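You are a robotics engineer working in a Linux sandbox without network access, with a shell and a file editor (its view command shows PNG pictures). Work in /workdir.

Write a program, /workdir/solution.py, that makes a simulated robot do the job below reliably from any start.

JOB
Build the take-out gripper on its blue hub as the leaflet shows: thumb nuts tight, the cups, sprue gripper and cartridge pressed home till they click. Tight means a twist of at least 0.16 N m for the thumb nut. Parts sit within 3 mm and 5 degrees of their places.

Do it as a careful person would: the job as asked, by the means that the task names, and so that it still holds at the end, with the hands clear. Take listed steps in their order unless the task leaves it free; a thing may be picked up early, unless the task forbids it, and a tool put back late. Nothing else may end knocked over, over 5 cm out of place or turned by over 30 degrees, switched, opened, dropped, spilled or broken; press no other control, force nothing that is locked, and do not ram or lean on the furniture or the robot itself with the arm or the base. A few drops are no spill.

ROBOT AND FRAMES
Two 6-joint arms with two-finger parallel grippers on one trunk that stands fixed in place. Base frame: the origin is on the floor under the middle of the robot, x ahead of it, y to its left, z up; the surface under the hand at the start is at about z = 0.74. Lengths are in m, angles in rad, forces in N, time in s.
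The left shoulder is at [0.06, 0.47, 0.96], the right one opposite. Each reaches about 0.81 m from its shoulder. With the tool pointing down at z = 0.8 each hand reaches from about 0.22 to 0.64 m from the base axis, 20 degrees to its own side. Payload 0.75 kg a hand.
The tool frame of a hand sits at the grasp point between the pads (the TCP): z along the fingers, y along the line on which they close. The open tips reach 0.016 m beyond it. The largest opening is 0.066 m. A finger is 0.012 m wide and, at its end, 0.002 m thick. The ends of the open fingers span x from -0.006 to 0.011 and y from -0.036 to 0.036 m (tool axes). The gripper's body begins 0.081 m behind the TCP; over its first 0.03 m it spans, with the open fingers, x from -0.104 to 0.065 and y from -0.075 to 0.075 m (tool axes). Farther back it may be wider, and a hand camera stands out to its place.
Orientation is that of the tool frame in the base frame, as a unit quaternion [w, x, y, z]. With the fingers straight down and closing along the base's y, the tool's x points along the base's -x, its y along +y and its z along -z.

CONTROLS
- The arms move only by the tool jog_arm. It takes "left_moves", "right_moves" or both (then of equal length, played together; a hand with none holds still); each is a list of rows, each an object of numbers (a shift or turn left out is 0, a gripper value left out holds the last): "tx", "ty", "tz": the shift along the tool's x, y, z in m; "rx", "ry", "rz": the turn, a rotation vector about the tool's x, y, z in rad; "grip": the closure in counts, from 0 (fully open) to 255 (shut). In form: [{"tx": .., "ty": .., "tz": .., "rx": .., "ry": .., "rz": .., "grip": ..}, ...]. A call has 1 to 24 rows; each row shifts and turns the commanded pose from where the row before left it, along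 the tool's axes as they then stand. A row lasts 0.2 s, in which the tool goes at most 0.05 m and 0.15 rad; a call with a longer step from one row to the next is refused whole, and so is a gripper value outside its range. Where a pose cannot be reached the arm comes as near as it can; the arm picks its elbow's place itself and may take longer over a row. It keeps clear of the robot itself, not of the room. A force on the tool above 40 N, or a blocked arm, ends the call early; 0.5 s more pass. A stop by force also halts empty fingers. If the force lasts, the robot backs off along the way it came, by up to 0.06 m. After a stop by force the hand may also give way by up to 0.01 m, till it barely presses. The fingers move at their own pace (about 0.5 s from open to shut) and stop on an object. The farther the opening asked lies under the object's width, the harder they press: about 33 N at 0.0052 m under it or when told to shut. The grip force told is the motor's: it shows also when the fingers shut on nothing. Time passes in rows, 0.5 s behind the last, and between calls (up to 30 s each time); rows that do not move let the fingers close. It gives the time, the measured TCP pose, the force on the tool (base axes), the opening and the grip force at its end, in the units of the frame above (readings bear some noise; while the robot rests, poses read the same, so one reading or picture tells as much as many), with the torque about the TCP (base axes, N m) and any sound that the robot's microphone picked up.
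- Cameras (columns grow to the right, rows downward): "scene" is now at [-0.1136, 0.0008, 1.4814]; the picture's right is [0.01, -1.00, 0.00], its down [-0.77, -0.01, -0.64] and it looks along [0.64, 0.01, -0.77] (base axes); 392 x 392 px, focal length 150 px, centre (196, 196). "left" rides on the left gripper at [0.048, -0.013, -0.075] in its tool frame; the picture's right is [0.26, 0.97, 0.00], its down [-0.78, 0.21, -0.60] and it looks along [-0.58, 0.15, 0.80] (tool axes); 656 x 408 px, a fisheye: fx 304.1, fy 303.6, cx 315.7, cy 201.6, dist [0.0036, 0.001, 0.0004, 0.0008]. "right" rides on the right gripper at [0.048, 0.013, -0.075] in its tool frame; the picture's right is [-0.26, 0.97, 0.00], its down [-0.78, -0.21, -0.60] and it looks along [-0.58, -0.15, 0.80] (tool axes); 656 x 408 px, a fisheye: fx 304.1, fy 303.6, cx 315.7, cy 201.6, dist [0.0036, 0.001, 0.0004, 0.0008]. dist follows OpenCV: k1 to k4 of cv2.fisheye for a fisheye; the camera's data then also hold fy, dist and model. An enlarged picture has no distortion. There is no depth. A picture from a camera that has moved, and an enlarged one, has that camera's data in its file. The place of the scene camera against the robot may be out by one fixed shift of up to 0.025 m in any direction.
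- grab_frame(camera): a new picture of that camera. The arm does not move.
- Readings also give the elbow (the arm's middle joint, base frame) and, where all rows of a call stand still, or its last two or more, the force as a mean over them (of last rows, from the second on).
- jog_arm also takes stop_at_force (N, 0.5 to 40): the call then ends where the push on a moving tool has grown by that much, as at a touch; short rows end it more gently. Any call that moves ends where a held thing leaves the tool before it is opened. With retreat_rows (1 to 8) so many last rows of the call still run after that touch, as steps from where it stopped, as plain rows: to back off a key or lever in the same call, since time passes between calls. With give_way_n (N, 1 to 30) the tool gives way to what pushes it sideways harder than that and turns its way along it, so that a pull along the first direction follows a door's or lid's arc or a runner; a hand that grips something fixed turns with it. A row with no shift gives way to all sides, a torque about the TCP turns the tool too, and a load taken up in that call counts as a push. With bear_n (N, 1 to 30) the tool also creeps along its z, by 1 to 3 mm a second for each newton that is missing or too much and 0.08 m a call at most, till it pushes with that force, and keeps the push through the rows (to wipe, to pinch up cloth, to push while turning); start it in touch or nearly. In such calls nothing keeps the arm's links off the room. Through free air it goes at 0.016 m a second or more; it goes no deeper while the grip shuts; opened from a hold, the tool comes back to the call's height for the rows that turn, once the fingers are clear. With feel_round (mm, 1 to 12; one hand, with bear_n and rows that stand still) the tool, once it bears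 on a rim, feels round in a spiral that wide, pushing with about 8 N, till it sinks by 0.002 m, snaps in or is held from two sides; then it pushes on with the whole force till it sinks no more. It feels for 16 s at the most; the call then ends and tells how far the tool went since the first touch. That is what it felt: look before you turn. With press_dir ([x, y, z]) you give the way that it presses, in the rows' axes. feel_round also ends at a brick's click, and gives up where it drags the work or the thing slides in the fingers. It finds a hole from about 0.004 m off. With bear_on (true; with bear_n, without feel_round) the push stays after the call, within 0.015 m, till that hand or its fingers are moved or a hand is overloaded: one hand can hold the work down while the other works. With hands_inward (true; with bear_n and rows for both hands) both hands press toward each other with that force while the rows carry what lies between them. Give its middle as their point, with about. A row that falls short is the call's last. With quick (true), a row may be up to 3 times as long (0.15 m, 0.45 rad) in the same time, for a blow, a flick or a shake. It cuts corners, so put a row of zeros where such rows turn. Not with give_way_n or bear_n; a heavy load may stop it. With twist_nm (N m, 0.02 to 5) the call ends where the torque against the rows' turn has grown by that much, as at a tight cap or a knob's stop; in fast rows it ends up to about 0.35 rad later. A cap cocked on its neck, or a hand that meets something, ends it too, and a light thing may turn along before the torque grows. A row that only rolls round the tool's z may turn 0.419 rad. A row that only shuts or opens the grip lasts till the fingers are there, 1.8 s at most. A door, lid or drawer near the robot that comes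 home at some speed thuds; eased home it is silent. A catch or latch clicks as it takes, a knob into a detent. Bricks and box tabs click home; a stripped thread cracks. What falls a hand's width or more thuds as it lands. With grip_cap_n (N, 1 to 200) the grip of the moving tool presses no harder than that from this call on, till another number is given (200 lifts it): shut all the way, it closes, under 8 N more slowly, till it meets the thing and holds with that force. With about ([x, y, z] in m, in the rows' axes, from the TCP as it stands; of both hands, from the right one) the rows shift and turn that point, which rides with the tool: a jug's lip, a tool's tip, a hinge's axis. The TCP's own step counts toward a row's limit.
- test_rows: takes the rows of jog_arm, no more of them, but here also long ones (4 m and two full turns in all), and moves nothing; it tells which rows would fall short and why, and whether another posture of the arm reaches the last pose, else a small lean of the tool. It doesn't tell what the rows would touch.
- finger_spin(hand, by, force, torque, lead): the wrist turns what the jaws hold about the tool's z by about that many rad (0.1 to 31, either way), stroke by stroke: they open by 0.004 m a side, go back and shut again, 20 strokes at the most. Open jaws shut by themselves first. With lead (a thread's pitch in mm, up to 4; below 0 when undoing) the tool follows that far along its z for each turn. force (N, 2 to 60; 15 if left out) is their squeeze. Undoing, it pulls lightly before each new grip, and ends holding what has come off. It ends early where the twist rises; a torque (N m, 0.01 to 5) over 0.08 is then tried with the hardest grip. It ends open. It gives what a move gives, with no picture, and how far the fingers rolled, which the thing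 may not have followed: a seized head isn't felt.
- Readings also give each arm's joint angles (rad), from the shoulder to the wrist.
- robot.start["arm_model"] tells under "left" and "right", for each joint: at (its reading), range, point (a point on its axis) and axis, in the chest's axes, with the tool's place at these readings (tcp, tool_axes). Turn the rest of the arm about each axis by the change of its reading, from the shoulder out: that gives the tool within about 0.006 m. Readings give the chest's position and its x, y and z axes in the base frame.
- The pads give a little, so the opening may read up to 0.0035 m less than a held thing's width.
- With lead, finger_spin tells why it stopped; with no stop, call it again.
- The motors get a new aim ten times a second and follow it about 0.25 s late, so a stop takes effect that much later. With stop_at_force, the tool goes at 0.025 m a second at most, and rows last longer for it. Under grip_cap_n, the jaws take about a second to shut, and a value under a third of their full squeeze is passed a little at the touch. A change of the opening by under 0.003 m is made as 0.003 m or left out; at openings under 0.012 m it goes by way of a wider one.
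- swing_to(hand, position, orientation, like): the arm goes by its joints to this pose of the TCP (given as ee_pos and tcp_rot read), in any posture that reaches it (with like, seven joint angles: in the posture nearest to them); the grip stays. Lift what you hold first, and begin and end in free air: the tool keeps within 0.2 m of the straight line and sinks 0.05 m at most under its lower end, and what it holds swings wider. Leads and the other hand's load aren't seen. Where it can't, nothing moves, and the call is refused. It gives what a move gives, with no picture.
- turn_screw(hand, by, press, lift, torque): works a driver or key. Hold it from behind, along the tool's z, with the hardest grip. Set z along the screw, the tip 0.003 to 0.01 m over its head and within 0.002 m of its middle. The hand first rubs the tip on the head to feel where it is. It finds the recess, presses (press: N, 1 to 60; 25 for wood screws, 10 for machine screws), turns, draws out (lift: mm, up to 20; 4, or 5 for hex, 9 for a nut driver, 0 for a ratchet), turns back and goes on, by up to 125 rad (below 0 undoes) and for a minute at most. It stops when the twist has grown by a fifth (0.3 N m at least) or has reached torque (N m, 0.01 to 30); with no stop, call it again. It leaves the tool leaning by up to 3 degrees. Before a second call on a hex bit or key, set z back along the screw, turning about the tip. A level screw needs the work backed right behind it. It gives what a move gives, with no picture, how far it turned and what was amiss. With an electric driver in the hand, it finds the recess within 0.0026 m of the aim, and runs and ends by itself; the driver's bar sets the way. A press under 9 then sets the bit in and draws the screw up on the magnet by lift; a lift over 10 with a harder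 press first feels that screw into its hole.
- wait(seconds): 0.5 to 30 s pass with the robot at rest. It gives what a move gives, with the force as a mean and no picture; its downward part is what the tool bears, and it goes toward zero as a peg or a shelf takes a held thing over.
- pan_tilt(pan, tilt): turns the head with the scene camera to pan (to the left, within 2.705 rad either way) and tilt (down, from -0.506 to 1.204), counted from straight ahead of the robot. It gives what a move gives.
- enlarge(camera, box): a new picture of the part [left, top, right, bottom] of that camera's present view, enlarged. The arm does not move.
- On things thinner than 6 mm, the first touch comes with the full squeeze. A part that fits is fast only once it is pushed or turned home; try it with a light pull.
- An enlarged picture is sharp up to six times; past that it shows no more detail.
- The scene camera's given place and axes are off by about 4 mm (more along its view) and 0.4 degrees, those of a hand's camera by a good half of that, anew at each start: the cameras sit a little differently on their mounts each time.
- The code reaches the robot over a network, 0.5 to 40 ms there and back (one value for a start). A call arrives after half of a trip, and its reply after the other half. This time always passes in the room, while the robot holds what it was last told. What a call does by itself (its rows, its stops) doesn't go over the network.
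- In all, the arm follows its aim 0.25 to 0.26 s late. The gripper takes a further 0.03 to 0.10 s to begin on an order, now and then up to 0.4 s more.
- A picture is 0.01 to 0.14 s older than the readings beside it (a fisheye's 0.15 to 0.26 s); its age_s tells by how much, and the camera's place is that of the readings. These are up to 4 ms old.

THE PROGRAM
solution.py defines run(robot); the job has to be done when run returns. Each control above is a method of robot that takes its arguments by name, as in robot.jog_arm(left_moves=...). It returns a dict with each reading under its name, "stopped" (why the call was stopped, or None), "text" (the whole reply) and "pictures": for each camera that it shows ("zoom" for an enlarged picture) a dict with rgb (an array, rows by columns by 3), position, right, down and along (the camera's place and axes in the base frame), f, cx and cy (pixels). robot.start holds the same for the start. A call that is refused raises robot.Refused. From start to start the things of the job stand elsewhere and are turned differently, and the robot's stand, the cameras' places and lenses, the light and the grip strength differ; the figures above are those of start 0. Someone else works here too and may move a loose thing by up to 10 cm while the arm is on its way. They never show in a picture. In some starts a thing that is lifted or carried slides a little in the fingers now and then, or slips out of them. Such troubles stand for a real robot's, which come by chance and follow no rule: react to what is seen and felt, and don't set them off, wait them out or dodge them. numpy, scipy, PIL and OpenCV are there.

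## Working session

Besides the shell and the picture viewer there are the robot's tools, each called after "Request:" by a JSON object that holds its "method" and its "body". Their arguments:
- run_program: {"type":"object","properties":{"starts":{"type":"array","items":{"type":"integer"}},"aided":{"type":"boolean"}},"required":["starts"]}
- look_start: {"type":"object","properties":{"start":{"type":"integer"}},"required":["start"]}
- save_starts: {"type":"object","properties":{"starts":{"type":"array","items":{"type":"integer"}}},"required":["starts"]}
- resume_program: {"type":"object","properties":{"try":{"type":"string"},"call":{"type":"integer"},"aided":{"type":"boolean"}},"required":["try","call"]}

Start 0 reads:
clock: 0.0
left_ee_pos: [0.2827, 0.0628, 1.065]
left_tcp_rot: [-0.005, 0.003, 1.0, 0.009]
left_force: [0.4, 0.5, -0.2]
left_ft_torque: [0.0, 0.0, 0.01]
left_gripper_width: 0.066
left_finger_force: 0.1
left_joint angles: [1.07, 0.407, 0.0, 0.988, 0.002, 1.77, 1.065]
left_elbow: [0.143, 0.3179, 1.2119]
right_ee_pos: [0.3457, -0.2355, 1.076]
right_tcp_rot: [-0.008, -0.002, 1.0, -0.007]
right_force: [-0.4, 0.2, 0.1]
right_ft_torque: [-0.01, 0.02, -0.01]
right_gripper_width: 0.066
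right_finger_force: 0.1
right_joint angles: [0.688, 0.051, 0.0, 1.456, 0.0, 1.656, 0.684]
right_elbow: [0.1182, -0.4228, 1.2571]
chest position: [-0.0001, -0.0002, 0.96]
chest axes: [[1.0, 0.0, 0.0], [0.0, 1.0, 0.0], [0.0, 0.0, 1.0]]
head pan, tilt: [0.009, 0.88]
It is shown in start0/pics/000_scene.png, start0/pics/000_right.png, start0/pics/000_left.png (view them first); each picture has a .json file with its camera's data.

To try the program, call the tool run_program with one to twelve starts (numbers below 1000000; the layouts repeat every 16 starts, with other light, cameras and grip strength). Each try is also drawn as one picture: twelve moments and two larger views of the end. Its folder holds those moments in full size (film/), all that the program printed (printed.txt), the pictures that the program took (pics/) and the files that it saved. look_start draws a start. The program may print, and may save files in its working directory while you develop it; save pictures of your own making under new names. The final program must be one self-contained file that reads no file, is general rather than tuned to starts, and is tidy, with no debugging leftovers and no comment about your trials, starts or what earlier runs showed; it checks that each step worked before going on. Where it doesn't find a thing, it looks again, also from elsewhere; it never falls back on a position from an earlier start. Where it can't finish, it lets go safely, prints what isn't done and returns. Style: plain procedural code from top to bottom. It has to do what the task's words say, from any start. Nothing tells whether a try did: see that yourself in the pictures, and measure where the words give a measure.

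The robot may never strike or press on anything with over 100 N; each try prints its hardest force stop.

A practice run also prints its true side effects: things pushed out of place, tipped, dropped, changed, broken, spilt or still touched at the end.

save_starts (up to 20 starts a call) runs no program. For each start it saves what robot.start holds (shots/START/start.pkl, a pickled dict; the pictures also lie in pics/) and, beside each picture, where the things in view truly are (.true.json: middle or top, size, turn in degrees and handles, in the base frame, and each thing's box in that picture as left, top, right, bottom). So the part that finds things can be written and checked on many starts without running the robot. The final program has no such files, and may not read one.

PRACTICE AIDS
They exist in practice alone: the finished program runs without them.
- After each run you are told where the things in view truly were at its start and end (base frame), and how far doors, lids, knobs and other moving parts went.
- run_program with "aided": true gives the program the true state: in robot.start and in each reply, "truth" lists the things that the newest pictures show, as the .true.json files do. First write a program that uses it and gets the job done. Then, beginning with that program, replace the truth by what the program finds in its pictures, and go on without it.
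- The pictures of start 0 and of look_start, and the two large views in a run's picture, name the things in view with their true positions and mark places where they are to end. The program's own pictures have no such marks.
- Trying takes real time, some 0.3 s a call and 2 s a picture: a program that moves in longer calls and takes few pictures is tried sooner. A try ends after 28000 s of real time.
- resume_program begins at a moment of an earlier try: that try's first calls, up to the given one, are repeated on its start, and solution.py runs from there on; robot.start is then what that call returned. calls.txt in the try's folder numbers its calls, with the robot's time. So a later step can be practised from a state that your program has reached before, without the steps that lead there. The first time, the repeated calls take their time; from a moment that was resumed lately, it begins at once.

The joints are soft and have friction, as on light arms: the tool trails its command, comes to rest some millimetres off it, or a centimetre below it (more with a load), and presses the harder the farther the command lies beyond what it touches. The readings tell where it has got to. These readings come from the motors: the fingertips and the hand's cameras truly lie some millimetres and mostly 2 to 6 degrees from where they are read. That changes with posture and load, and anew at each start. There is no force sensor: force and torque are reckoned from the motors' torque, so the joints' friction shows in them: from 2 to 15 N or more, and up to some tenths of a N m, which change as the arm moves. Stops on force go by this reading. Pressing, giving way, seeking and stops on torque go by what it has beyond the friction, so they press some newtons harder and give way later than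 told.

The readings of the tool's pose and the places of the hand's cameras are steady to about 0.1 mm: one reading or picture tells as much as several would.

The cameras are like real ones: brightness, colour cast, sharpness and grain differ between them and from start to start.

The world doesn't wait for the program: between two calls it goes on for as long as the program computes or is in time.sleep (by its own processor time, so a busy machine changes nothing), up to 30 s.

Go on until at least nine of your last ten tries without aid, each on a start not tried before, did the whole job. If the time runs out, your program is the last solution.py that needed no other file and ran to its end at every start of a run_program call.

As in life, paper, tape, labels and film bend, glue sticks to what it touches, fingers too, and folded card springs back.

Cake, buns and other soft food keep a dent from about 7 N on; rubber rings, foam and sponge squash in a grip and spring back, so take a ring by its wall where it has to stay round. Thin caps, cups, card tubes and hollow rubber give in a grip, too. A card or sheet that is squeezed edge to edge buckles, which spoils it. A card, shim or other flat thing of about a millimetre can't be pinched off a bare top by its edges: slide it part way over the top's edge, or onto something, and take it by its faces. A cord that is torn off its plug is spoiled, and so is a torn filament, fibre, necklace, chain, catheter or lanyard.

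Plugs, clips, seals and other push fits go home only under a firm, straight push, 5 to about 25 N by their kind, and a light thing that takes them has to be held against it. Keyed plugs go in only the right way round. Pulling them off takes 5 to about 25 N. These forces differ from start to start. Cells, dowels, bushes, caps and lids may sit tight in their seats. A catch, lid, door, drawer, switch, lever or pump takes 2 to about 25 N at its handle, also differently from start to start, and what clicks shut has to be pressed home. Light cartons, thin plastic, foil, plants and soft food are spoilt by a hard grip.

```bash
cd /workdir; ls -laR . | head -60; cat start0/pics/*.json; nproc; free -g; python3 -V
```

```text
.:
total 16
drwxr-xr-x  4 agent agent 4096 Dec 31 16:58 .
drwxr-xr-x 22 root  root  4096 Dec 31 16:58 ..
drwxr-xr-x  2 agent agent 4096 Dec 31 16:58 pics
drwxr-xr-x  3 agent agent 4096 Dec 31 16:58 start0

./pics:
total 8
drwxr-xr-x 2 agent agent 4096 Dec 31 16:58 .
drwxr-xr-x 4 agent agent 4096 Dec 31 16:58 ..

./start0:
total 12
drwxr-xr-x 3 agent agent 4096 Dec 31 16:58 .
drwxr-xr-x 4 agent agent 4096 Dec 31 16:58 ..
drwxr-xr-x 2 agent agent 4096 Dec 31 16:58 pics

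./start0/pics:
total 948
drwxr-xr-x 2 agent agent   4096 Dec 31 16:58 .
drwxr-xr-x 3 agent agent   4096 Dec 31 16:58 ..
-rw-r--r-- 1 agent agent    270 Jan  1  1970 000_left.json
-rw-r--r-- 1 agent agent 414020 Jan  1  1970 000_left.png
-rw-r--r-- 1 agent agent    274 Jan  1  1970 000_right.json
-rw-r--r-- 1 agent agent 341085 Jan  1  1970 000_right.png
-rw-r--r-- 1 agent agent    196 Jan  1  1970 000_scene.json
-rw-r--r-- 1 agent agent 187188 Jan  1  1970 000_scene.png
{"position": [0.235, 0.0488, 1.1409], "right": [-0.2509, 0.9677, 0.0223], "down": [0.7834, 0.1894, 0.5919], "along": [0.5686, 0.166, -0.8057], "f": 304.1, "cx": 315.7, "cy": 201.6, "fy": 303.6, "dist": [0.0036, 0.001, 0.0004, 0.0008], "model": "fisheye", "age_s": 0.215}{"position": [0.2997, -0.2215, 1.1519], "right": [0.2531, 0.9673, -0.0173], "down": [0.7854, -0.195, 0.5873], "along": [0.5647, -0.1622, -0.8092], "f": 304.1, "cx": 315.7, "cy": 201.6, "fy": 303.6, "dist": [0.0036, 0.001, 0.0004, 0.0008], "model": "fisheye", "age_s": 0.244}{"position": [-0.1136, 0.0008, 1.4814], "right": [0.0089, -1.0, 0.0], "down": [-0.7703, -0.0069, -0.6376], "along": [0.6376, 0.0057, -0.7704], "f": 149.9, "cx": 196.0, "cy": 196.0, "age_s": 0.029}2
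               total        used        free      shared  buff/cache   available
Mem:               3           0           3           0           0           3
Swap:              0           0           0
Python 3.13.15
```

View /workdir/start0/pics/000_scene.png

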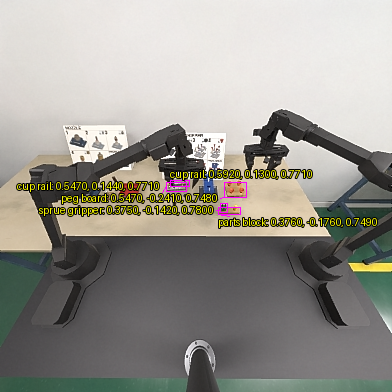

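View /workdir/start0/pics/000_right.png

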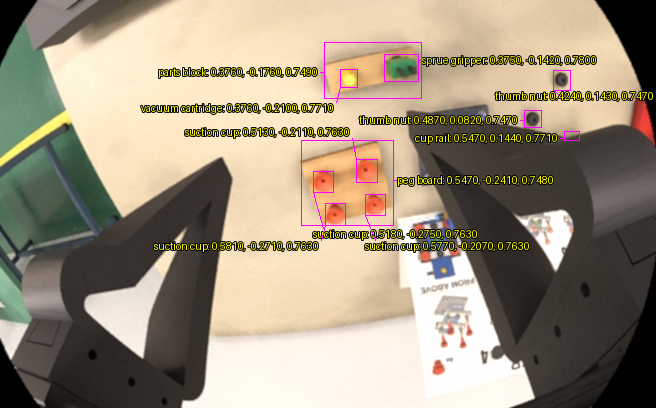

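View /workdir/start0/pics/000_left.png

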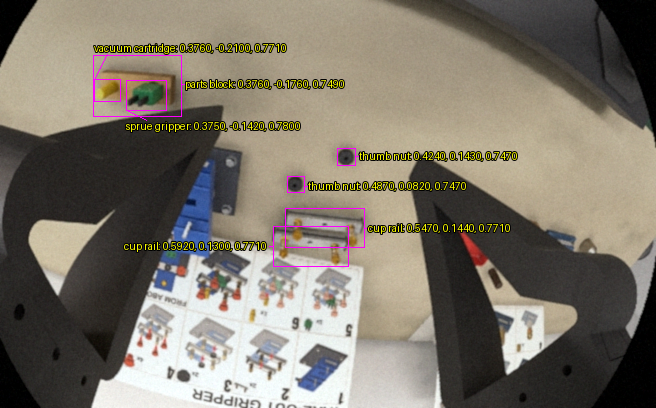

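Request:
{"method": "save_starts", "body": {"starts": [0,1,2,3,4,5,6,7,8,9,10,11,12,13,14,15]}}

```text
shots/0: start.pkl, pics/000_scene.true.json, pics/000_right.true.json, pics/000_left.true.json
shots/1: start.pkl, pics/000_scene.true.json, pics/000_right.true.json, pics/000_left.true.json
shots/2: start.pkl, pics/000_scene.true.json, pics/000_right.true.json, pics/000_left.true.json
shots/3: start.pkl, pics/000_scene.true.json, pics/000_right.true.json, pics/000_left.true.json
shots/4: start.pkl, pics/000_scene.true.json, pics/000_right.true.json, pics/000_left.true.json
shots/5: start.pkl, pics/000_scene.true.json, pics/000_right.true.json, pics/000_left.true.json
shots/6: start.pkl, pics/000_scene.true.json, pics/000_right.true.json, pics/000_left.true.json
shots/7: start.pkl, pics/000_scene.true.json, pics/000_right.true.json, pics/000_left.true.json
shots/8: start.pkl, pics/000_scene.true.json, pics/000_right.true.json, pics/000_left.true.json
shots/9: start.pkl, pics/000_scene.true.json, pics/000_right.true.json, pics/000_left.true.json
shots/10: start.pkl, pics/000_scene.true.json, pics/000_right.true.json, pics/000_left.true.json
shots/11: start.pkl, pics/000_scene.true.json, pics/000_right.true.json, pics/000_left.true.json
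shots/12: start.pkl, pics/000_scene.true.json, pics/000_right.true.json, pics/000_left.true.json
shots/13: start.pkl, pics/000_scene.true.json, pics/000_right.true.json, pics/000_left.true.json
shots/14: start.pkl, pics/000_scene.true.json, pics/000_right.true.json, pics/000_left.true.json
shots/15: start.pkl, pics/000_scene.true.json, pics/000_right.true.json, pics/000_left.true.json
```

Request:
{"method": "look_start", "body": {"start": 1}}

```text
clock: 0.0
left_ee_pos: [0.2787, 0.0783, 1.0607]
left_tcp_rot: [-0.005, 0.002, 1.0, 0.01]
left_force: [-0.1, -0.7, 0.2]
left_ft_torque: [0.04, -0.03, -0.02]
left_gripper_width: 0.066
left_finger_force: 0.0
left_joint angles: [1.061, 0.337, 0.0, 1.11, 0.0, 1.717, 1.058]
left_elbow: [0.1359, 0.3342, 1.2229]
right_ee_pos: [0.335, -0.2498, 1.0293]
right_tcp_rot: [-0.007, -0.003, 1.0, -0.006]
right_force: [-0.1, -0.9, 0.0]
right_ft_torque: [0.0, 0.03, 0.04]
right_gripper_width: 0.066
right_finger_force: 0.1
right_joint angles: [0.675, -0.007, 0.0, 1.682, -0.002, 1.485, 0.67]
right_elbow: [0.1051, -0.4339, 1.26]
chest position: [-0.0002, -0.0001, 0.96]
chest axes: [[1.0, 0.0, 0.0], [0.0, 1.0, 0.0], [0.0, 0.0, 1.0]]
head pan, tilt: [-0.119, 0.777]
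pictures: runs/002_start1/pics/000_scene.png, runs/002_start1/pics/000_right.png, runs/002_start1/pics/000_left.png
```

```bash
cd /workdir; ls -R shots/0 runs; cat shots/0/pics/*.true.json; python3 -c "
import pickle,pprint
d=pickle.load(open('shots/0/start.pkl','rb'))
for k,v in d.items():
    if k!='pictures': print(k, ':', v)
print({k:{a:(b.shape if hasattr(b,'shape') and b.size>10 else b) for a,b in v.items()} for k,v in d['pictures'].items()})
"; pip list 2>/dev/null
```

```text
runs:
002_start1

runs/002_start1:
pics

runs/002_start1/pics:
000_left.json
000_left.png
000_right.json
000_right.png
000_scene.json
000_scene.png

shots/0:
pics
start.pkl

shots/0/pics:
000_left.json
000_left.png
000_left.true.json
000_right.json
000_right.png
000_right.true.json
000_scene.json
000_scene.png
000_scene.true.json
{"time_s": 0.0, "things": [{"name": "cup rail", "centre": [0.547, 0.144, 0.771], "size": [0.13, 0.02, 0.063], "yaw": -85.0, "tilt": 0, "foot_top_z": [0.74, 0.803], "box": [285, 208, 364, 247]}, {"name": "cup rail", "centre": [0.592, 0.13, 0.771], "size": [0.13, 0.02, 0.063], "yaw": -87.0, "tilt": 0, "foot_top_z": [0.74, 0.803], "box": [273, 226, 348, 266]}, {"name": "thumb nut", "centre": [0.424, 0.143, 0.747], "size": [0.024, 0.024, 0.015], "yaw": -73.0, "tilt": 0, "foot_top_z": [0.74, 0.755], "box": [337, 148, 355, 165]}, {"name": "suction cup", "centre": [0.513, -0.211, 0.763], "size": [0.03, 0.03, 0.027], "yaw": -86.0, "tilt": 0, "foot_top_z": [0.75, 0.777]}, {"name": "suction cup", "centre": [0.518, -0.275, 0.763], "size": [0.03, 0.03, 0.027], "yaw": -86.0, "tilt": 0, "foot_top_z": [0.75, 0.777]}, {"name": "thumb nut", "centre": [0.487, 0.082, 0.747], "size": [0.024, 0.024, 0.015], "yaw": -64.0, "tilt": 0, "foot_top_z": [0.74, 0.755], "box": [287, 176, 304,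 192]}, {"name": "suction cup", "centre": [0.577, -0.207, 0.763], "size": [0.03, 0.03, 0.027], "yaw": -86.0, "tilt": 0, "foot_top_z": [0.75, 0.777]}, {"name": "suction cup", "centre": [0.581, -0.271, 0.763], "size": [0.03, 0.03, 0.027], "yaw": -86.0, "tilt": 0, "foot_top_z": [0.75, 0.777]}, {"name": "sprue gripper", "centre": [0.375, -0.142, 0.78], "size": [0.032, 0.02, 0.068], "yaw": -89.0, "tilt": 0, "foot_top_z": [0.746, 0.814], "box": [126, 80, 166, 110]}, {"name": "vacuum cartridge", "centre": [0.376, -0.21, 0.771], "size": [0.018, 0.018, 0.05], "yaw": -89.0, "tilt": 0, "foot_top_z": [0.746, 0.796], "box": [94, 79, 120, 101]}, {"name": "parts block", "centre": [0.376, -0.176, 0.749], "size": [0.12, 0.04, 0.018], "yaw": -89.0, "tilt": 0, "foot_top_z": [0.74, 0.758], "box": [93, 55, 181, 116]}, {"name": "peg board", "centre": [0.547, -0.241, 0.748], "size": [0.12, 0.12, 0.016], "yaw": -86.0, "tilt": 0, "foot_top_z": [0.74, 0.756]}]}{"time_s": 0.0, "things": [{"name": "cup rail", "centre": [0.547, 0.144, 0.771], "size": [0.13, 0.02, 0.063], "yaw": -85.0, "tilt": 0, "foot_top_z": [0.74, 0.803], "box": [564, 131, 579, 140]}, {"name": "cup rail", "centre": [0.592, 0.13, 0.771], "size": [0.13, 0.02, 0.063], "yaw": -87.0, "tilt": 0, "foot_top_z": [0.74, 0.803]}, {"name": "thumb nut", "centre": [0.424, 0.143, 0.747], "size": [0.024, 0.024, 0.015], "yaw": -73.0, "tilt": 0, "foot_top_z": [0.74, 0.755], "box": [553, 70, 570, 90]}, {"name": "suction cup", "centre": [0.513, -0.211, 0.763], "size": [0.03, 0.03, 0.027], "yaw": -86.0, "tilt": 0, "foot_top_z": [0.75, 0.777], "box": [356, 159, 377, 182]}, {"name": "suction cup", "centre": [0.518, -0.275, 0.763], "size": [0.03, 0.03, 0.027], "yaw": -86.0, "tilt": 0, "foot_top_z": [0.75, 0.777], "box": [313, 171, 333, 192]}, {"name": "thumb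 nut", "centre": [0.487, 0.082, 0.747], "size": [0.024, 0.024, 0.015], "yaw": -64.0, "tilt": 0, "foot_top_z": [0.74, 0.755], "box": [524, 110, 541, 127]}, {"name": "suction cup", "centre": [0.577, -0.207, 0.763], "size": [0.03, 0.03, 0.027], "yaw": -86.0, "tilt": 0, "foot_top_z": [0.75, 0.777], "box": [365, 194, 385, 215]}, {"name": "suction cup", "centre": [0.581, -0.271, 0.763], "size": [0.03, 0.03, 0.027], "yaw": -86.0, "tilt": 0, "foot_top_z": [0.75, 0.777], "box": [325, 203, 345, 225]}, {"name": "sprue gripper", "centre": [0.375, -0.142, 0.78], "size": [0.032, 0.02, 0.068], "yaw": -89.0, "tilt": 0, "foot_top_z": [0.746, 0.814], "box": [384, 54, 418, 81]}, {"name": "vacuum cartridge", "centre": [0.376, -0.21, 0.771], "size": [0.018, 0.018, 0.05], "yaw": -89.0, "tilt": 0, "foot_top_z": [0.746, 0.796], "box": [340, 69, 357, 87]}, {"name": "parts block", "centre": [0.376, -0.176, 0.749], "size": [0.12, 0.04, 0.018], "yaw": -89.0, "tilt": 0, "foot_top_z": [0.74, 0.758], "box": [324, 42, 421, 98]}, {"name": "peg board", "centre": [0.547, -0.241, 0.748], "size": [0.12, 0.12, 0.016], "yaw": -86.0, "tilt": 0, "foot_top_z": [0.74, 0.756], "box": [301, 140, 393, 225]}]}{"time_s": 0.0, "things": [{"name": "cup rail", "centre": [0.547, 0.144, 0.771], "size": [0.13, 0.02, 0.063], "yaw": -85.0, "tilt": 0, "foot_top_z": [0.74, 0.803], "box": [166, 182, 186, 191]}, {"name": "cup rail", "centre": [0.592, 0.13, 0.771], "size": [0.13, 0.02, 0.063], "yaw": -87.0, "tilt": 0, "foot_top_z": [0.74, 0.803], "box": [170, 180, 189, 186]}, {"name": "thumb nut", "centre": [0.424, 0.143, 0.747], "size": [0.024, 0.024, 0.015], "yaw": -73.0, "tilt": 0, "foot_top_z": [0.74, 0.755]}, {"name": "suction cup", "centre": [0.513, -0.211, 0.763], "size": [0.03, 0.03, 0.027], "yaw": -86.0, "tilt": 0, "foot_top_z":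 [0.75, 0.777]}, {"name": "suction cup", "centre": [0.518, -0.275, 0.763], "size": [0.03, 0.03, 0.027], "yaw": -86.0, "tilt": 0, "foot_top_z": [0.75, 0.777]}, {"name": "thumb nut", "centre": [0.487, 0.082, 0.747], "size": [0.024, 0.024, 0.015], "yaw": -64.0, "tilt": 0, "foot_top_z": [0.74, 0.755]}, {"name": "suction cup", "centre": [0.577, -0.207, 0.763], "size": [0.03, 0.03, 0.027], "yaw": -86.0, "tilt": 0, "foot_top_z": [0.75, 0.777]}, {"name": "suction cup", "centre": [0.581, -0.271, 0.763], "size": [0.03, 0.03, 0.027], "yaw": -86.0, "tilt": 0, "foot_top_z": [0.75, 0.777]}, {"name": "sprue gripper", "centre": [0.375, -0.142, 0.78], "size": [0.032, 0.02, 0.068], "yaw": -89.0, "tilt": 0, "foot_top_z": [0.746, 0.814], "box": [220, 203, 227, 212]}, {"name": "vacuum cartridge", "centre": [0.376, -0.21, 0.771], "size": [0.018, 0.018, 0.05], "yaw": -89.0, "tilt": 0, "foot_top_z": [0.746, 0.796]}, {"name": "parts block", "centre": [0.376, -0.176, 0.749], "size": [0.12, 0.04, 0.018], "yaw": -89.0, "tilt": 0, "foot_top_z": [0.74, 0.758], "box": [218, 207, 240, 214]}, {"name": "peg board", "centre": [0.547, -0.241, 0.748], "size": [0.12, 0.12, 0.016], "yaw": -86.0, "tilt": 0, "foot_top_z": [0.74, 0.756], "box": [224, 182, 246, 197]}]}stopped : None
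text : clock: 0.0
left_ee_pos: [0.2827, 0.0628, 1.065]
left_tcp_rot: [-0.005, 0.003, 1.0, 0.009]
left_force: [0.4, 0.5, -0.2]
left_ft_torque: [0.0, 0.0, 0.01]
left_gripper_width: 0.066
left_finger_force: 0.1
left_joint angles: [1.07, 0.407, 0.0, 0.988, 0.002, 1.77, 1.065]
left_elbow: [0.143, 0.3179, 1.2119]
right_ee_pos: [0.3457, -0.2355, 1.076]
right_tcp_rot: [-0.008, -0.002, 1.0, -0.007]
right_force: [-0.4, 0.2, 0.1]
right_ft_torque: [-0.01, 0.02, -0.01]
right_gripper_width: 0.066
right_finger_force: 0.1
right_joint angles: [0.688, 0.051, 0.0, 1.456, 0.0, 1.656, 0.684]
right_elbow: [0.1182, -0.4228, 1.2571]
chest position: [-0.0001, -0.0002, 0.96]
chest axes: [[1.0, 0.0, 0.0], [0.0, 1.0, 0.0], [0.0, 0.0, 1.0]]
head pan, tilt: [0.009, 0.88]
clock : 0.0
left_ee_pos : [0.2827, 0.0628, 1.065]
left_tcp_rot : [-0.005, 0.003, 1.0, 0.009]
left_force : [0.4, 0.5, -0.2]
left_ft_torque : [0.0, 0.0, 0.01]
left_gripper_width : 0.066
left_finger_force : 0.1
left_joint angles : [1.07, 0.407, 0.0, 0.988, 0.002, 1.77, 1.065]
left_elbow : [0.143, 0.3179, 1.2119]
right_ee_pos : [0.3457, -0.2355, 1.076]
right_tcp_rot : [-0.008, -0.002, 1.0, -0.007]
right_force : [-0.4, 0.2, 0.1]
right_ft_torque : [-0.01, 0.02, -0.01]
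right_gripper_width : 0.066
right_finger_force : 0.1
right_joint angles : [0.688, 0.051, 0.0, 1.456, 0.0, 1.656, 0.684]
right_elbow : [0.1182, -0.4228, 1.2571]
chest position : [-0.0001, -0.0002, 0.96]
chest axes : [[1.0, 0.0, 0.0], [0.0, 1.0, 0.0], [0.0, 0.0, 1.0]]
head pan, tilt : [0.009, 0.88]
arm_model : {'left': {'at': [1.07024, 0.40649, 0.0, 0.98786, 0.00087, 1.77046, 1.06465], 'range': [[-3.05433, 3.05433], [-1.81514, 1.22173], [0.0, 0.0], [0.03491, 3.10669], [-3.05433, 3.05433], [-1.8326, 2.19911], [-3.05433, 3.05433]], 'point': [[0.06, 0.47, -0.048], [0.06, 0.47, 0.0], [0.06, 0.47, 0.0], [0.1432, 0.318, 0.252], [0.2377, 0.1452, 0.2871], [0.2849, 0.0589, 0.3047], [0.2837, 0.0609, 0.2]], 'axis': [[0.0, 0.0, -1.0], [0.8773, 0.4799, 0.0], [0.0, 0.0, 0.0], [0.8773, 0.4799, 0.0], [-0.4725, 0.8637, -0.1756], [0.8774, 0.4798, -0.0009], [0.0119, -0.0199, 0.9997]], 'slides': [False, False, False, False, False, False, False], 'tcp': [0.2826, 0.0628, 0.105], 'tool_axes': [[-0.9999, 0.0049, 0.0112], [0.0051, 0.9998, 0.0198], [-0.0111, 0.0199, -0.9997]]}, 'right': {'at': [0.68801, 0.05027, 0.0, 1.4563, -0.00052, 1.65649, 0.68399], 'range': [[-3.05433, 3.05433], [-1.81514, 1.22173], [0.0, 0.0], [0.03491, 3.10669], [-3.05433, 3.05433], [-1.8326, 2.19911], [-3.05433, 3.05433]], 'point': [[0.06, -0.47, -0.0481], [0.06, -0.47, 0.0], [0.06, -0.47, 0.0], [0.1176, -0.4227, 0.2966], [0.2718, -0.2959, 0.3095], [0.3489, -0.2326, 0.3159], [0.3472, -0.2341, 0.2111]], 'axis': [[0.0, 0.0, 1.0], [-0.6349, 0.7726, 0.0], [0.0, 0.0, 0.0], [-0.6349, 0.7726, 0.0], [0.771, 0.6336, 0.0641], [-0.6349, 0.7726, -0.0006], [-0.0163, -0.0141, -0.9998]], 'slides': [False, False, False, False, False, False, False], 'tcp': [0.3457, -0.2354, 0.1162], 'tool_axes': [[-0.9999, -0.003, 0.0155], [-0.0033, 0.9999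, -0.014], [-0.0155, -0.0141, -0.9998]]}}
{'scene': {'position': array([-1.1360e-01,  8.0000e-04,  1.4814e+00]), 'right': array([ 0.0089, -1.    ,  0.    ]), 'down': array([-0.7703, -0.0069, -0.6376]), 'along': array([ 0.6376,  0.0057, -0.7704]), 'f': 149.9, 'cx': 196.0, 'cy': 196.0, 'age_s': 0.029, 'rgb': (392, 392, 3)}, 'right': {'position': array([ 0.2997, -0.2215,  1.1519]), 'right': array([ 0.2531,  0.9673, -0.0173]), 'down': array([ 0.7854, -0.195 ,  0.5873]), 'along': array([ 0.5647, -0.1622, -0.8092]), 'f': 304.1, 'cx': 315.7, 'cy': 201.6, 'fy': 303.6, 'dist': array([0.0036, 0.001 , 0.0004, 0.0008]), 'model': 'fisheye', 'age_s': 0.244, 'rgb': (408, 656, 3)}, 'left': {'position': array([0.235 , 0.0488, 1.1409]), 'right': array([-0.2509,  0.9677,  0.0223]), 'down': array([0.7834, 0.1894, 0.5919]), 'along': array([ 0.5686,  0.166 , -0.8057]), 'f': 304.1, 'cx': 315.7, 'cy': 201.6, 'fy': 303.6, 'dist': array([0.0036, 0.001 , 0.0004, 0.0008]), 'model': 'fisheye', 'age_s': 0.215, 'rgb': (408, 656, 3)}}
```

```bash
cd /workdir; python3 -c "
import json,glob
for s in range(16):
    print('---',s)
    t=json.load(open(f'shots/{s}/pics/000_scene.true.json'))
    for x in t['things']: print('  ',x['name'],x['centre'],x['yaw'],x['size'] if s==1 else '')
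"; python3 -c "
from PIL import Image
W=Image.new('RGB',(392*4,392*4))
for s in range(16):
    W.paste(Image.open(f'shots/{s}/pics/000_scene.png').crop((70,100,322,260)).resize((392,249),Image.LANCZOS),(392*(s%4),249*(s//4)))
W.crop((0,0,392*4,249*4)).save('pics/all.png')
"; python3 -c "import cv2,scipy,numpy;print(cv2.__version__,scipy.__version__,numpy.__version__)"; python3 -c "import matplotlib"; python3 -c "import mujoco"; python3 -c "import torch"; which gcc g++
```

```text
--- 0
   cup rail [0.547, 0.144, 0.771] -85.0 
   cup rail [0.592, 0.13, 0.771] -87.0 
   thumb nut [0.424, 0.143, 0.747] -73.0 
   suction cup [0.513, -0.211, 0.763] -86.0 
   suction cup [0.518, -0.275, 0.763] -86.0 
   thumb nut [0.487, 0.082, 0.747] -64.0 
   suction cup [0.577, -0.207, 0.763] -86.0 
   suction cup [0.581, -0.271, 0.763] -86.0 
   sprue gripper [0.375, -0.142, 0.78] -89.0 
   vacuum cartridge [0.376, -0.21, 0.771] -89.0 
   parts block [0.376, -0.176, 0.749] -89.0 
   peg board [0.547, -0.241, 0.748] -86.0 
--- 1
   cup rail [0.408, 0.115, 0.771] -93.0 [0.13, 0.02, 0.063]
   cup rail [0.574, 0.17, 0.771] -60.0 [0.13, 0.02, 0.063]
   thumb nut [0.459, 0.183, 0.747] -91.0 [0.024, 0.024, 0.015]
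   suction cup [0.498, -0.185, 0.763] -86.0 [0.03, 0.03, 0.027]
   suction cup [0.503, -0.249, 0.763] -86.0 [0.03, 0.03, 0.027]
   thumb nut [0.486, 0.082, 0.747] -71.0 [0.024, 0.024, 0.015]
   suction cup [0.562, -0.18, 0.763] -86.0 [0.03, 0.03, 0.027]
   suction cup [0.567, -0.244, 0.763] -86.0 [0.03, 0.03, 0.027]
   sprue gripper [0.345, -0.186, 0.78] -72.0 [0.032, 0.02, 0.068]
   vacuum cartridge [0.365, -0.251, 0.771] -72.0 [0.018, 0.018, 0.05]
   parts block [0.355, -0.219, 0.749] -72.0 [0.12, 0.04, 0.018]
   peg board [0.532, -0.215, 0.748] -86.0 [0.12, 0.12, 0.016]
--- 2
   cup rail [0.527, 0.109, 0.771] -92.0 
   cup rail [0.574, 0.119, 0.771] -96.0 
   thumb nut [0.563, 0.216, 0.747] -123.0 
   suction cup [0.529, -0.275, 0.763] -89.0 
   suction cup [0.53, -0.339, 0.763] -89.0 
   thumb nut [0.35, 0.025, 0.747] -60.0 
   suction cup [0.593, -0.274, 0.763] -89.0 
   suction cup [0.594, -0.338, 0.763] -89.0 
   sprue gripper [0.391, -0.199, 0.78] -77.0 
   vacuum cartridge [0.407, -0.265, 0.771] -77.0 
   parts block [0.399, -0.232, 0.749] -77.0 
   peg board [0.561, -0.307, 0.748] -89.0 
--- 3
   cup rail [0.539, 0.147, 0.771] -100.0 
   cup rail [0.591, 0.136, 0.771] -96.0 
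   thumb nut [0.383, 0.169, 0.747] -113.0 
   suction cup [0.588, -0.274, 0.763] -66.0 
   suction cup [0.614, -0.332, 0.763] -66.0 
   thumb nut [0.399, -0.003, 0.747] -121.0 
   suction cup [0.646, -0.248, 0.763] -66.0 
   suction cup [0.672, -0.306, 0.763] -66.0 
   sprue gripper [0.424, -0.145, 0.78] -74.0 
   vacuum cartridge [0.443, -0.211, 0.771] -74.0 
   parts block [0.434, -0.178, 0.749] -74.0 
   peg board [0.63, -0.29, 0.748] -66.0 
--- 4
   cup rail [0.504, 0.17, 0.771] -85.0 
   cup rail [0.65, 0.05, 0.771] -81.0 
   thumb nut [0.581, 0.197, 0.747] -119.0 
   suction cup [0.498, -0.277, 0.763] -63.0 
   suction cup [0.527, -0.334, 0.763] -63.0 
   thumb nut [0.441, 0.133, 0.747] -128.0 
   suction cup [0.555, -0.248, 0.763] -63.0 
   suction cup [0.584, -0.305, 0.763] -63.0 
   sprue gripper [0.378, -0.165, 0.78] -106.0 
   vacuum cartridge [0.359, -0.231, 0.771] -106.0 
   parts block [0.368, -0.198, 0.749] -106.0 
   peg board [0.541, -0.291, 0.748] -63.0 
--- 5
   cup rail [0.522, 0.172, 0.771] -102.0 
   cup rail [0.612, 0.065, 0.771] -78.0 
   thumb nut [0.374, 0.056, 0.747] -102.0 
   suction cup [0.51, -0.218, 0.763] -113.0 
   suction cup [0.485, -0.277, 0.763] -113.0 
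   thumb nut [0.476, 0.037, 0.747] -105.0 
   suction cup [0.569, -0.243, 0.763] -113.0 
   suction cup [0.544, -0.302, 0.763] -113.0 
   sprue gripper [0.344, -0.224, 0.78] -72.0 
   vacuum cartridge [0.365, -0.288, 0.771] -72.0 
   parts block [0.355, -0.256, 0.749] -72.0 
   peg board [0.527, -0.26, 0.748] -113.0 
--- 6
   cup rail [0.503, 0.13, 0.771] -92.0 
   cup rail [0.668, 0.081, 0.771] -118.0 
   thumb nut [0.344, 0.132, 0.747] -102.0 
   suction cup [0.547, -0.226, 0.763] -90.0 
   suction cup [0.547, -0.29, 0.763] -90.0 
   thumb nut [0.443, 0.088, 0.747] -80.0 
   suction cup [0.611, -0.226, 0.763] -90.0 
   suction cup [0.611, -0.29, 0.763] -90.0 
   sprue gripper [0.346, -0.192, 0.78] -107.0 
   vacuum cartridge [0.326, -0.257, 0.771] -107.0 
   parts block [0.336, -0.225, 0.749] -107.0 
   peg board [0.579, -0.258, 0.748] -90.0 
--- 7
   cup rail [0.537, 0.129, 0.771] -105.0 
   cup rail [0.657, 0.116, 0.771] -101.0 
   thumb nut [0.412, 0.097, 0.747] -62.0 
   suction cup [0.504, -0.291, 0.763] -70.0 
   suction cup [0.526, -0.352, 0.763] -70.0 
   thumb nut [0.546, 0.032, 0.747] -102.0 
   suction cup [0.565, -0.27, 0.763] -70.0 
   suction cup [0.586, -0.33, 0.763] -70.0 
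   sprue gripper [0.402, -0.226, 0.78] -107.0 
   vacuum cartridge [0.383, -0.291, 0.771] -107.0 
   parts block [0.392, -0.258, 0.749] -107.0 
   peg board [0.545, -0.311, 0.748] -70.0 
--- 8
   cup rail [0.538, 0.093, 0.771] -84.0 
   cup rail [0.637, 0.049, 0.771] -63.0 
   thumb nut [0.508, 0.22, 0.747] -116.0 
   suction cup [0.486, -0.291, 0.763] -92.0 
   suction cup [0.484, -0.355, 0.763] -92.0 
   thumb nut [0.415, 0.098, 0.747] -71.0 
   suction cup [0.55, -0.293, 0.763] -92.0 
   suction cup [0.548, -0.357, 0.763] -92.0 
   sprue gripper [0.391, -0.166, 0.78] -80.0 
   vacuum cartridge [0.404, -0.233, 0.771] -80.0 
   parts block [0.397, -0.2, 0.749] -80.0 
   peg board [0.517, -0.324, 0.748] -92.0 
--- 9
   cup rail [0.532, 0.111, 0.771] -111.0 
   cup rail [0.617, 0.146, 0.771] -102.0 
   thumb nut [0.392, 0.114, 0.747] -57.0 
   suction cup [0.54, -0.211, 0.763] -122.0 
   suction cup [0.506, -0.265, 0.763] -122.0 
   thumb nut [0.466, 0.13, 0.747] -57.0 
   suction cup [0.594, -0.244, 0.763] -122.0 
   suction cup [0.56, -0.299, 0.763] -122.0 
   sprue gripper [0.38, -0.183, 0.78] -118.0 
   vacuum cartridge [0.348, -0.243, 0.771] -118.0 
   parts block [0.364, -0.213, 0.749] -118.0 
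   peg board [0.55, -0.255, 0.748] -122.0 
--- 10
   cup rail [0.519, 0.171, 0.771] -104.0 
   cup rail [0.638, 0.063, 0.771] -117.0 
   thumb nut [0.391, 0.087, 0.747] -90.0 
   suction cup [0.506, -0.303, 0.763] -53.0 
   suction cup [0.544, -0.354, 0.763] -53.0 
   thumb nut [0.495, 0.059, 0.747] -125.0 
   suction cup [0.557, -0.265, 0.763] -53.0 
   suction cup [0.595, -0.316, 0.763] -53.0 
   sprue gripper [0.344, -0.195, 0.78] -61.0 
   vacuum cartridge [0.377, -0.255, 0.771] -61.0 
   parts block [0.361, -0.225, 0.749] -61.0 
   peg board [0.551, -0.31, 0.748] -53.0 
--- 11
   cup rail [0.51, 0.091, 0.771] -84.0 
   cup rail [0.616, 0.019, 0.771] -90.0 
   thumb nut [0.338, 0.078, 0.747] -66.0 
   suction cup [0.47, -0.197, 0.763] -85.0 
   suction cup [0.476, -0.261, 0.763] -85.0 
   thumb nut [0.45, 0.098, 0.747] -123.0 
   suction cup [0.539, -0.255, 0.763] -85.0 
   sprue gripper [0.341, -0.208, 0.78] -88.0 
   vacuum cartridge [0.343, -0.276, 0.771] -88.0 
   parts block [0.342, -0.242, 0.749] -88.0 
   peg board [0.504, -0.226, 0.748] -85.0 
--- 12
   cup rail [0.537, 0.135, 0.771] -96.0 
   cup rail [0.616, 0.133, 0.771] -92.0 
   thumb nut [0.48, 0.184, 0.747] -74.0 
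   suction cup [0.543, -0.195, 0.763] -104.0 
   suction cup [0.527, -0.257, 0.763] -104.0 
   thumb nut [0.38, 0.04, 0.747] -58.0 
   suction cup [0.605, -0.211, 0.763] -104.0 
   suction cup [0.589, -0.273, 0.763] -104.0 
   sprue gripper [0.359, -0.115, 0.78] -81.0 
   vacuum cartridge [0.369, -0.182, 0.771] -81.0 
   parts block [0.364, -0.149, 0.749] -81.0 
   peg board [0.566, -0.234, 0.748] -104.0 
--- 13
   cup rail [0.533, 0.111, 0.771] -87.0 
   cup rail [0.588, 0.175, 0.771] -98.0 
   thumb nut [0.413, 0.111, 0.747] -58.0 
   suction cup [0.535, -0.262, 0.763] -110.0 
   suction cup [0.513, -0.322, 0.763] -110.0 
   thumb nut [0.366, -0.009, 0.747] -105.0 
   suction cup [0.595, -0.284, 0.763] -110.0 
   suction cup [0.573, -0.345, 0.763] -110.0 
   sprue gripper [0.395, -0.227, 0.78] -120.0 
   vacuum cartridge [0.362, -0.286, 0.771] -120.0 
   parts block [0.378, -0.256, 0.749] -120.0 
--- 14
   cup rail [0.498, 0.121, 0.771] -90.0 
   cup rail [0.587, 0.087, 0.771] -95.0 
   thumb nut [0.559, 0.195, 0.747] -65.0 
   suction cup [0.515, -0.299, 0.763] -73.0 
   suction cup [0.534, -0.36, 0.763] -73.0 
   thumb nut [0.342, -0.007, 0.747] -112.0 
   suction cup [0.577, -0.28, 0.763] -73.0 
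   suction cup [0.595, -0.341, 0.763] -73.0 
   sprue gripper [0.432, -0.208, 0.78] -101.0 
   vacuum cartridge [0.419, -0.275, 0.771] -101.0 
   parts block [0.425, -0.241, 0.749] -101.0 
   peg board [0.555, -0.32, 0.748] -73.0 
   gripper leaflet [0.757, 0.052, 0.873] -93.0 
--- 15
   cup rail [0.407, 0.139, 0.771] -101.0 
   cup rail [0.584, 0.076, 0.771] -58.0 
   thumb nut [0.475, 0.187, 0.747] -112.0 
   thumb nut [0.352, 0.001, 0.747] -84.0 
   suction cup [0.64, -0.284, 0.763] -105.0 
   suction cup [0.624, -0.346, 0.763] -105.0 
   sprue gripper [0.418, -0.215, 0.78] -54.0 
   vacuum cartridge [0.458, -0.27, 0.771] -54.0 
4.12.0 1.16.1 2.3.5Traceback (most recent call last):
  File "<string>", line 1, in <module>
    import matplotlib
ModuleNotFoundError: No module named 'matplotlib'
Traceback (most recent call last):
  File "<string>", line 1, in <module>
    import torch
ModuleNotFoundError: No module named 'torch'
which: no gcc in (/usr/local/sbin:/usr/local/bin:/usr/sbin:/usr/bin:/sbin:/bin)
which: no g++ in (/usr/local/sbin:/usr/local/bin:/usr/sbin:/usr/bin:/sbin:/bin)
```

View /workdir/pics/all.png

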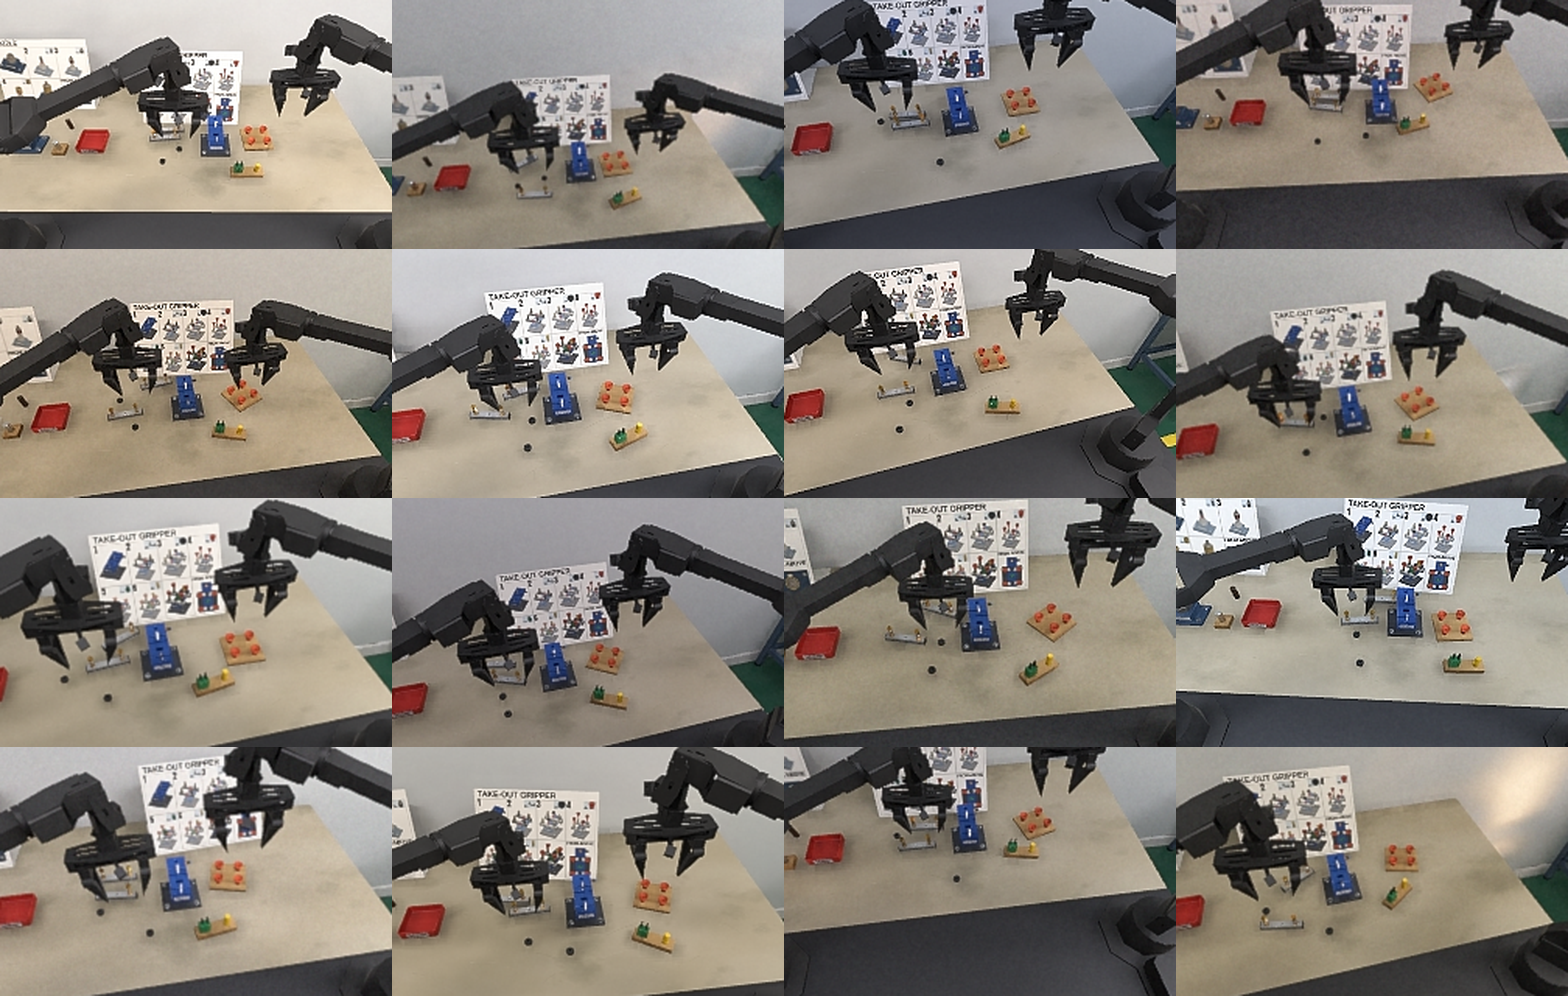

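```bash
cd /workdir; cat > solution.py <<'EOF'
import numpy as np
from scipy.spatial.transform import Rotation as Rot
def q2R(q): return Rot.from_quat([q[1],q[2],q[3],q[0]]).as_matrix()
def R2q(R):
    q=Rot.from_matrix(R).as_quat(); return [float(q[3]),float(q[0]),float(q[1]),float(q[2])]
DOWN=np.diag([-1.,1,-1])
def run(robot):
    print(robot.start.get('truth'))
    print([a for a in dir(robot) if not a.startswith('_')])
    r=robot.swing_to(hand='left',position=[0.3,0.3,1.1],orientation=R2q(DOWN)); print(r['text'])
    r=robot.swing_to(hand='right',position=[0.3,-0.35,1.1],orientation=R2q(DOWN)); print(r['text'])
    r=robot.pan_tilt(pan=0.0,tilt=0.7); print(r['text'], r['pictures'].keys())
    r=robot.grab_frame(camera='scene'); print(r['text'])
    r=robot.enlarge(camera='scene',box=[150,140,240,215]); print(r['text'], {k:v for k,v in r['pictures']['zoom'].items() if k!='rgb'}, r['pictures']['zoom']['rgb'].shape)
    r=robot.enlarge(camera='scene',box=[160,185,260,255]); print(r['text'])
    R=Rot.from_euler('y',-0.5).as_matrix()@DOWN
    r=robot.swing_to(hand='left',position=[0.52,0.05,1.0],orientation=R2q(R)); print(r['text'])
    r=robot.grab_frame(camera='left'); print(r['text'])
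    r=robot.enlarge(camera='left',box=[200,100,440,340]); print(r['text'], {k:v for k,v in r['pictures']['zoom'].items() if k!='rgb'}, r['pictures']['zoom']['rgb'].shape)
    r=robot.jog_arm(left_moves=[{'tz':-0.01}]); print(r['text'], r.keys(), r['pictures'].keys())
EOF
```

```text
(no output)
```

Request:
{"method": "run_program", "body": {"starts": [0], "aided": true}}

```text
start 0: the program ran to its end; ended at 7 s after 10 calls; force stops 0; side effects: none; picture: runs/003_start0/film.png
truly, at the start (base frame, m): cup rail middle [0.547, 0.144, 0.771], turned -85.0 degrees; cup rail middle [0.592, 0.13, 0.771], turned -87.0 degrees; thumb nut middle [0.424, 0.143, 0.747], turned -73.0 degrees; suction cup middle [0.513, -0.211, 0.763], turned -86.0 degrees; suction cup middle [0.518, -0.275, 0.763], turned -86.0 degrees; thumb nut middle [0.487, 0.082, 0.747], turned -64.0 degrees; suction cup middle [0.577, -0.207, 0.763], turned -86.0 degrees; suction cup middle [0.581, -0.271, 0.763], turned -86.0 degrees; sprue gripper middle [0.375, -0.142, 0.78], turned -89.0 degrees; vacuum cartridge middle [0.376, -0.21, 0.771], turned -89.0 degrees; parts block middle [0.376, -0.176, 0.749], turned -89.0 degrees; peg board middle [0.547, -0.241, 0.748], turned -86.0 degrees
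truly, at the end (base frame, m): cup rail middle [0.547, 0.144, 0.771], turned -85.0 degrees; cup rail middle [0.592, 0.13, 0.771], turned -87.0 degrees; thumb nut middle [0.424, 0.143, 0.747], turned -73.0 degrees; suction cup middle [0.513, -0.211, 0.763], turned -86.0 degrees; suction cup middle [0.518, -0.275, 0.763], turned -86.0 degrees; thumb nut middle [0.487, 0.082, 0.747], turned -64.0 degrees; suction cup middle [0.577, -0.207, 0.763], turned -86.0 degrees; suction cup middle [0.581, -0.271, 0.763], turned -86.0 degrees; sprue gripper middle [0.375, -0.142, 0.78], turned -89.0 degrees; vacuum cartridge middle [0.376, -0.21, 0.771], turned -89.0 degrees; gripper leaflet middle [0.738, 0.037, 0.873], turned -92.0 degrees; parts block middle [0.376, -0.176, 0.749], turned -89.0 degrees; peg board middle [0.547, -0.241, 0.748], turned -86.0 degrees
.7654]), 'along': array([ 0.7654, -0.0011, -0.6436]), 'f': 652.8, 'cx': 200.4, 'cy': 276.6, 'age_s': 0.051} (392, 392, 3)
3.92 times; it has an f, cx and cy of its own
clock: 5.8
left_ee_pos: [0.5195, 0.0534, 0.9861]
left_tcp_rot: [0.234, 0.004, 0.972, 0.012]
left_force: [-5.4, 5.8, -1.4]
left_ft_torque: [0.03, 0.07, -0.08]
left_gripper_width: 0.066
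left_finger_force: 0.1
left_joint angles: [0.85, 0.841, 0.0, 0.567, -0.365, 1.435, 0.836]
left_elbow: [0.234, 0.2721, 1.1158]
right_ee_pos: [0.301, -0.3477, 1.0949]
right_tcp_rot: [-0.007, 0.0, 1.0, -0.005]
right_force: [2.5, 1.8, 0.3]
right_ft_torque: [0.07, 0.01, -0.04]
right_gripper_width: 0.066
right_finger_force: 0.1
right_joint angles: [0.471, -0.276, 0.0, 1.749, -0.002, 1.688, 0.469]
right_elbow: [0.0378, -0.4809, 1.265]
chest position: [-0.0001, -0.0002, 0.96]
chest axes: [[1.0, 0.0, 0.0], [0.0, 1.0, 0.0], [0.0, 0.0, 1.0]]
head pan, tilt: [-0.002, 0.7]
taken
2.40 times; it has an f, cx and cy of its own {'position': array([0.443 , 0.0399, 1.0317]), 'right': array([-0.2253,  0.9699, -0.0923]), 'down': array([0.4186, 0.1819, 0.8898]), 'along': array([ 0.8797,  0.1618, -0.447 ]), 'f': 729.4, 'cx': 314.7, 'cy': 272.2, 'age_s': 0.206} (656, 656, 3)
clock: 6.6
left_ee_pos: [0.5163, 0.0518, 0.9861]
left_tcp_rot: [0.234, 0.005, 0.972, 0.015]
left_force: [-0.6, 1.4, -1.6]
left_ft_torque: [-0.03, -0.01, -0.05]
left_gripper_width: 0.066
left_finger_force: 0.0
left_joint angles: [0.859, 0.841, 0.0, 0.567, -0.372, 1.442, 0.841]
left_elbow: [0.2321, 0.2711, 1.115]
right_ee_pos: [0.3009, -0.3477, 1.0949]
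right_tcp_rot: [-0.007, 0.0, 1.0, -0.005]
right_force: [2.5, 0.8, 1.6]
right_ft_torque: [0.02, -0.01, -0.07]
right_gripper_width: 0.066
right_finger_force: 0.0
right_joint angles: [0.471, -0.278, 0.0, 1.749, -0.002, 1.688, 0.469]
right_elbow: [0.0378, -0.4809, 1.265]
left joints allow a turn about the tool's z of: [3.84, -2.094]
chest position: [-0.0001, -0.0002, 0.96]
chest axes: [[1.0, 0.0, 0.0], [0.0, 1.0, 0.0], [0.0, 0.0, 1.0]]
head pan, tilt: [-0.002, 0.7] dict_keys(['stopped', 'text', 'clock', 'left_ee_pos', 'left_tcp_rot', 'left_force', 'left_ft_torque', 'left_gripper_width', 'left_finger_force', 'left_joint angles', 'left_elbow', 'right_ee_pos', 'right_tcp_rot', 'right_force', 'right_ft_torque', 'right_gripper_width', 'right_finger_force', 'right_joint angles', 'right_elbow', "left joints allow a turn about the tool's z of", 'chest position', 'chest axes', 'head pan, tilt', 'truth', 'pictures']) dict_keys([])
```

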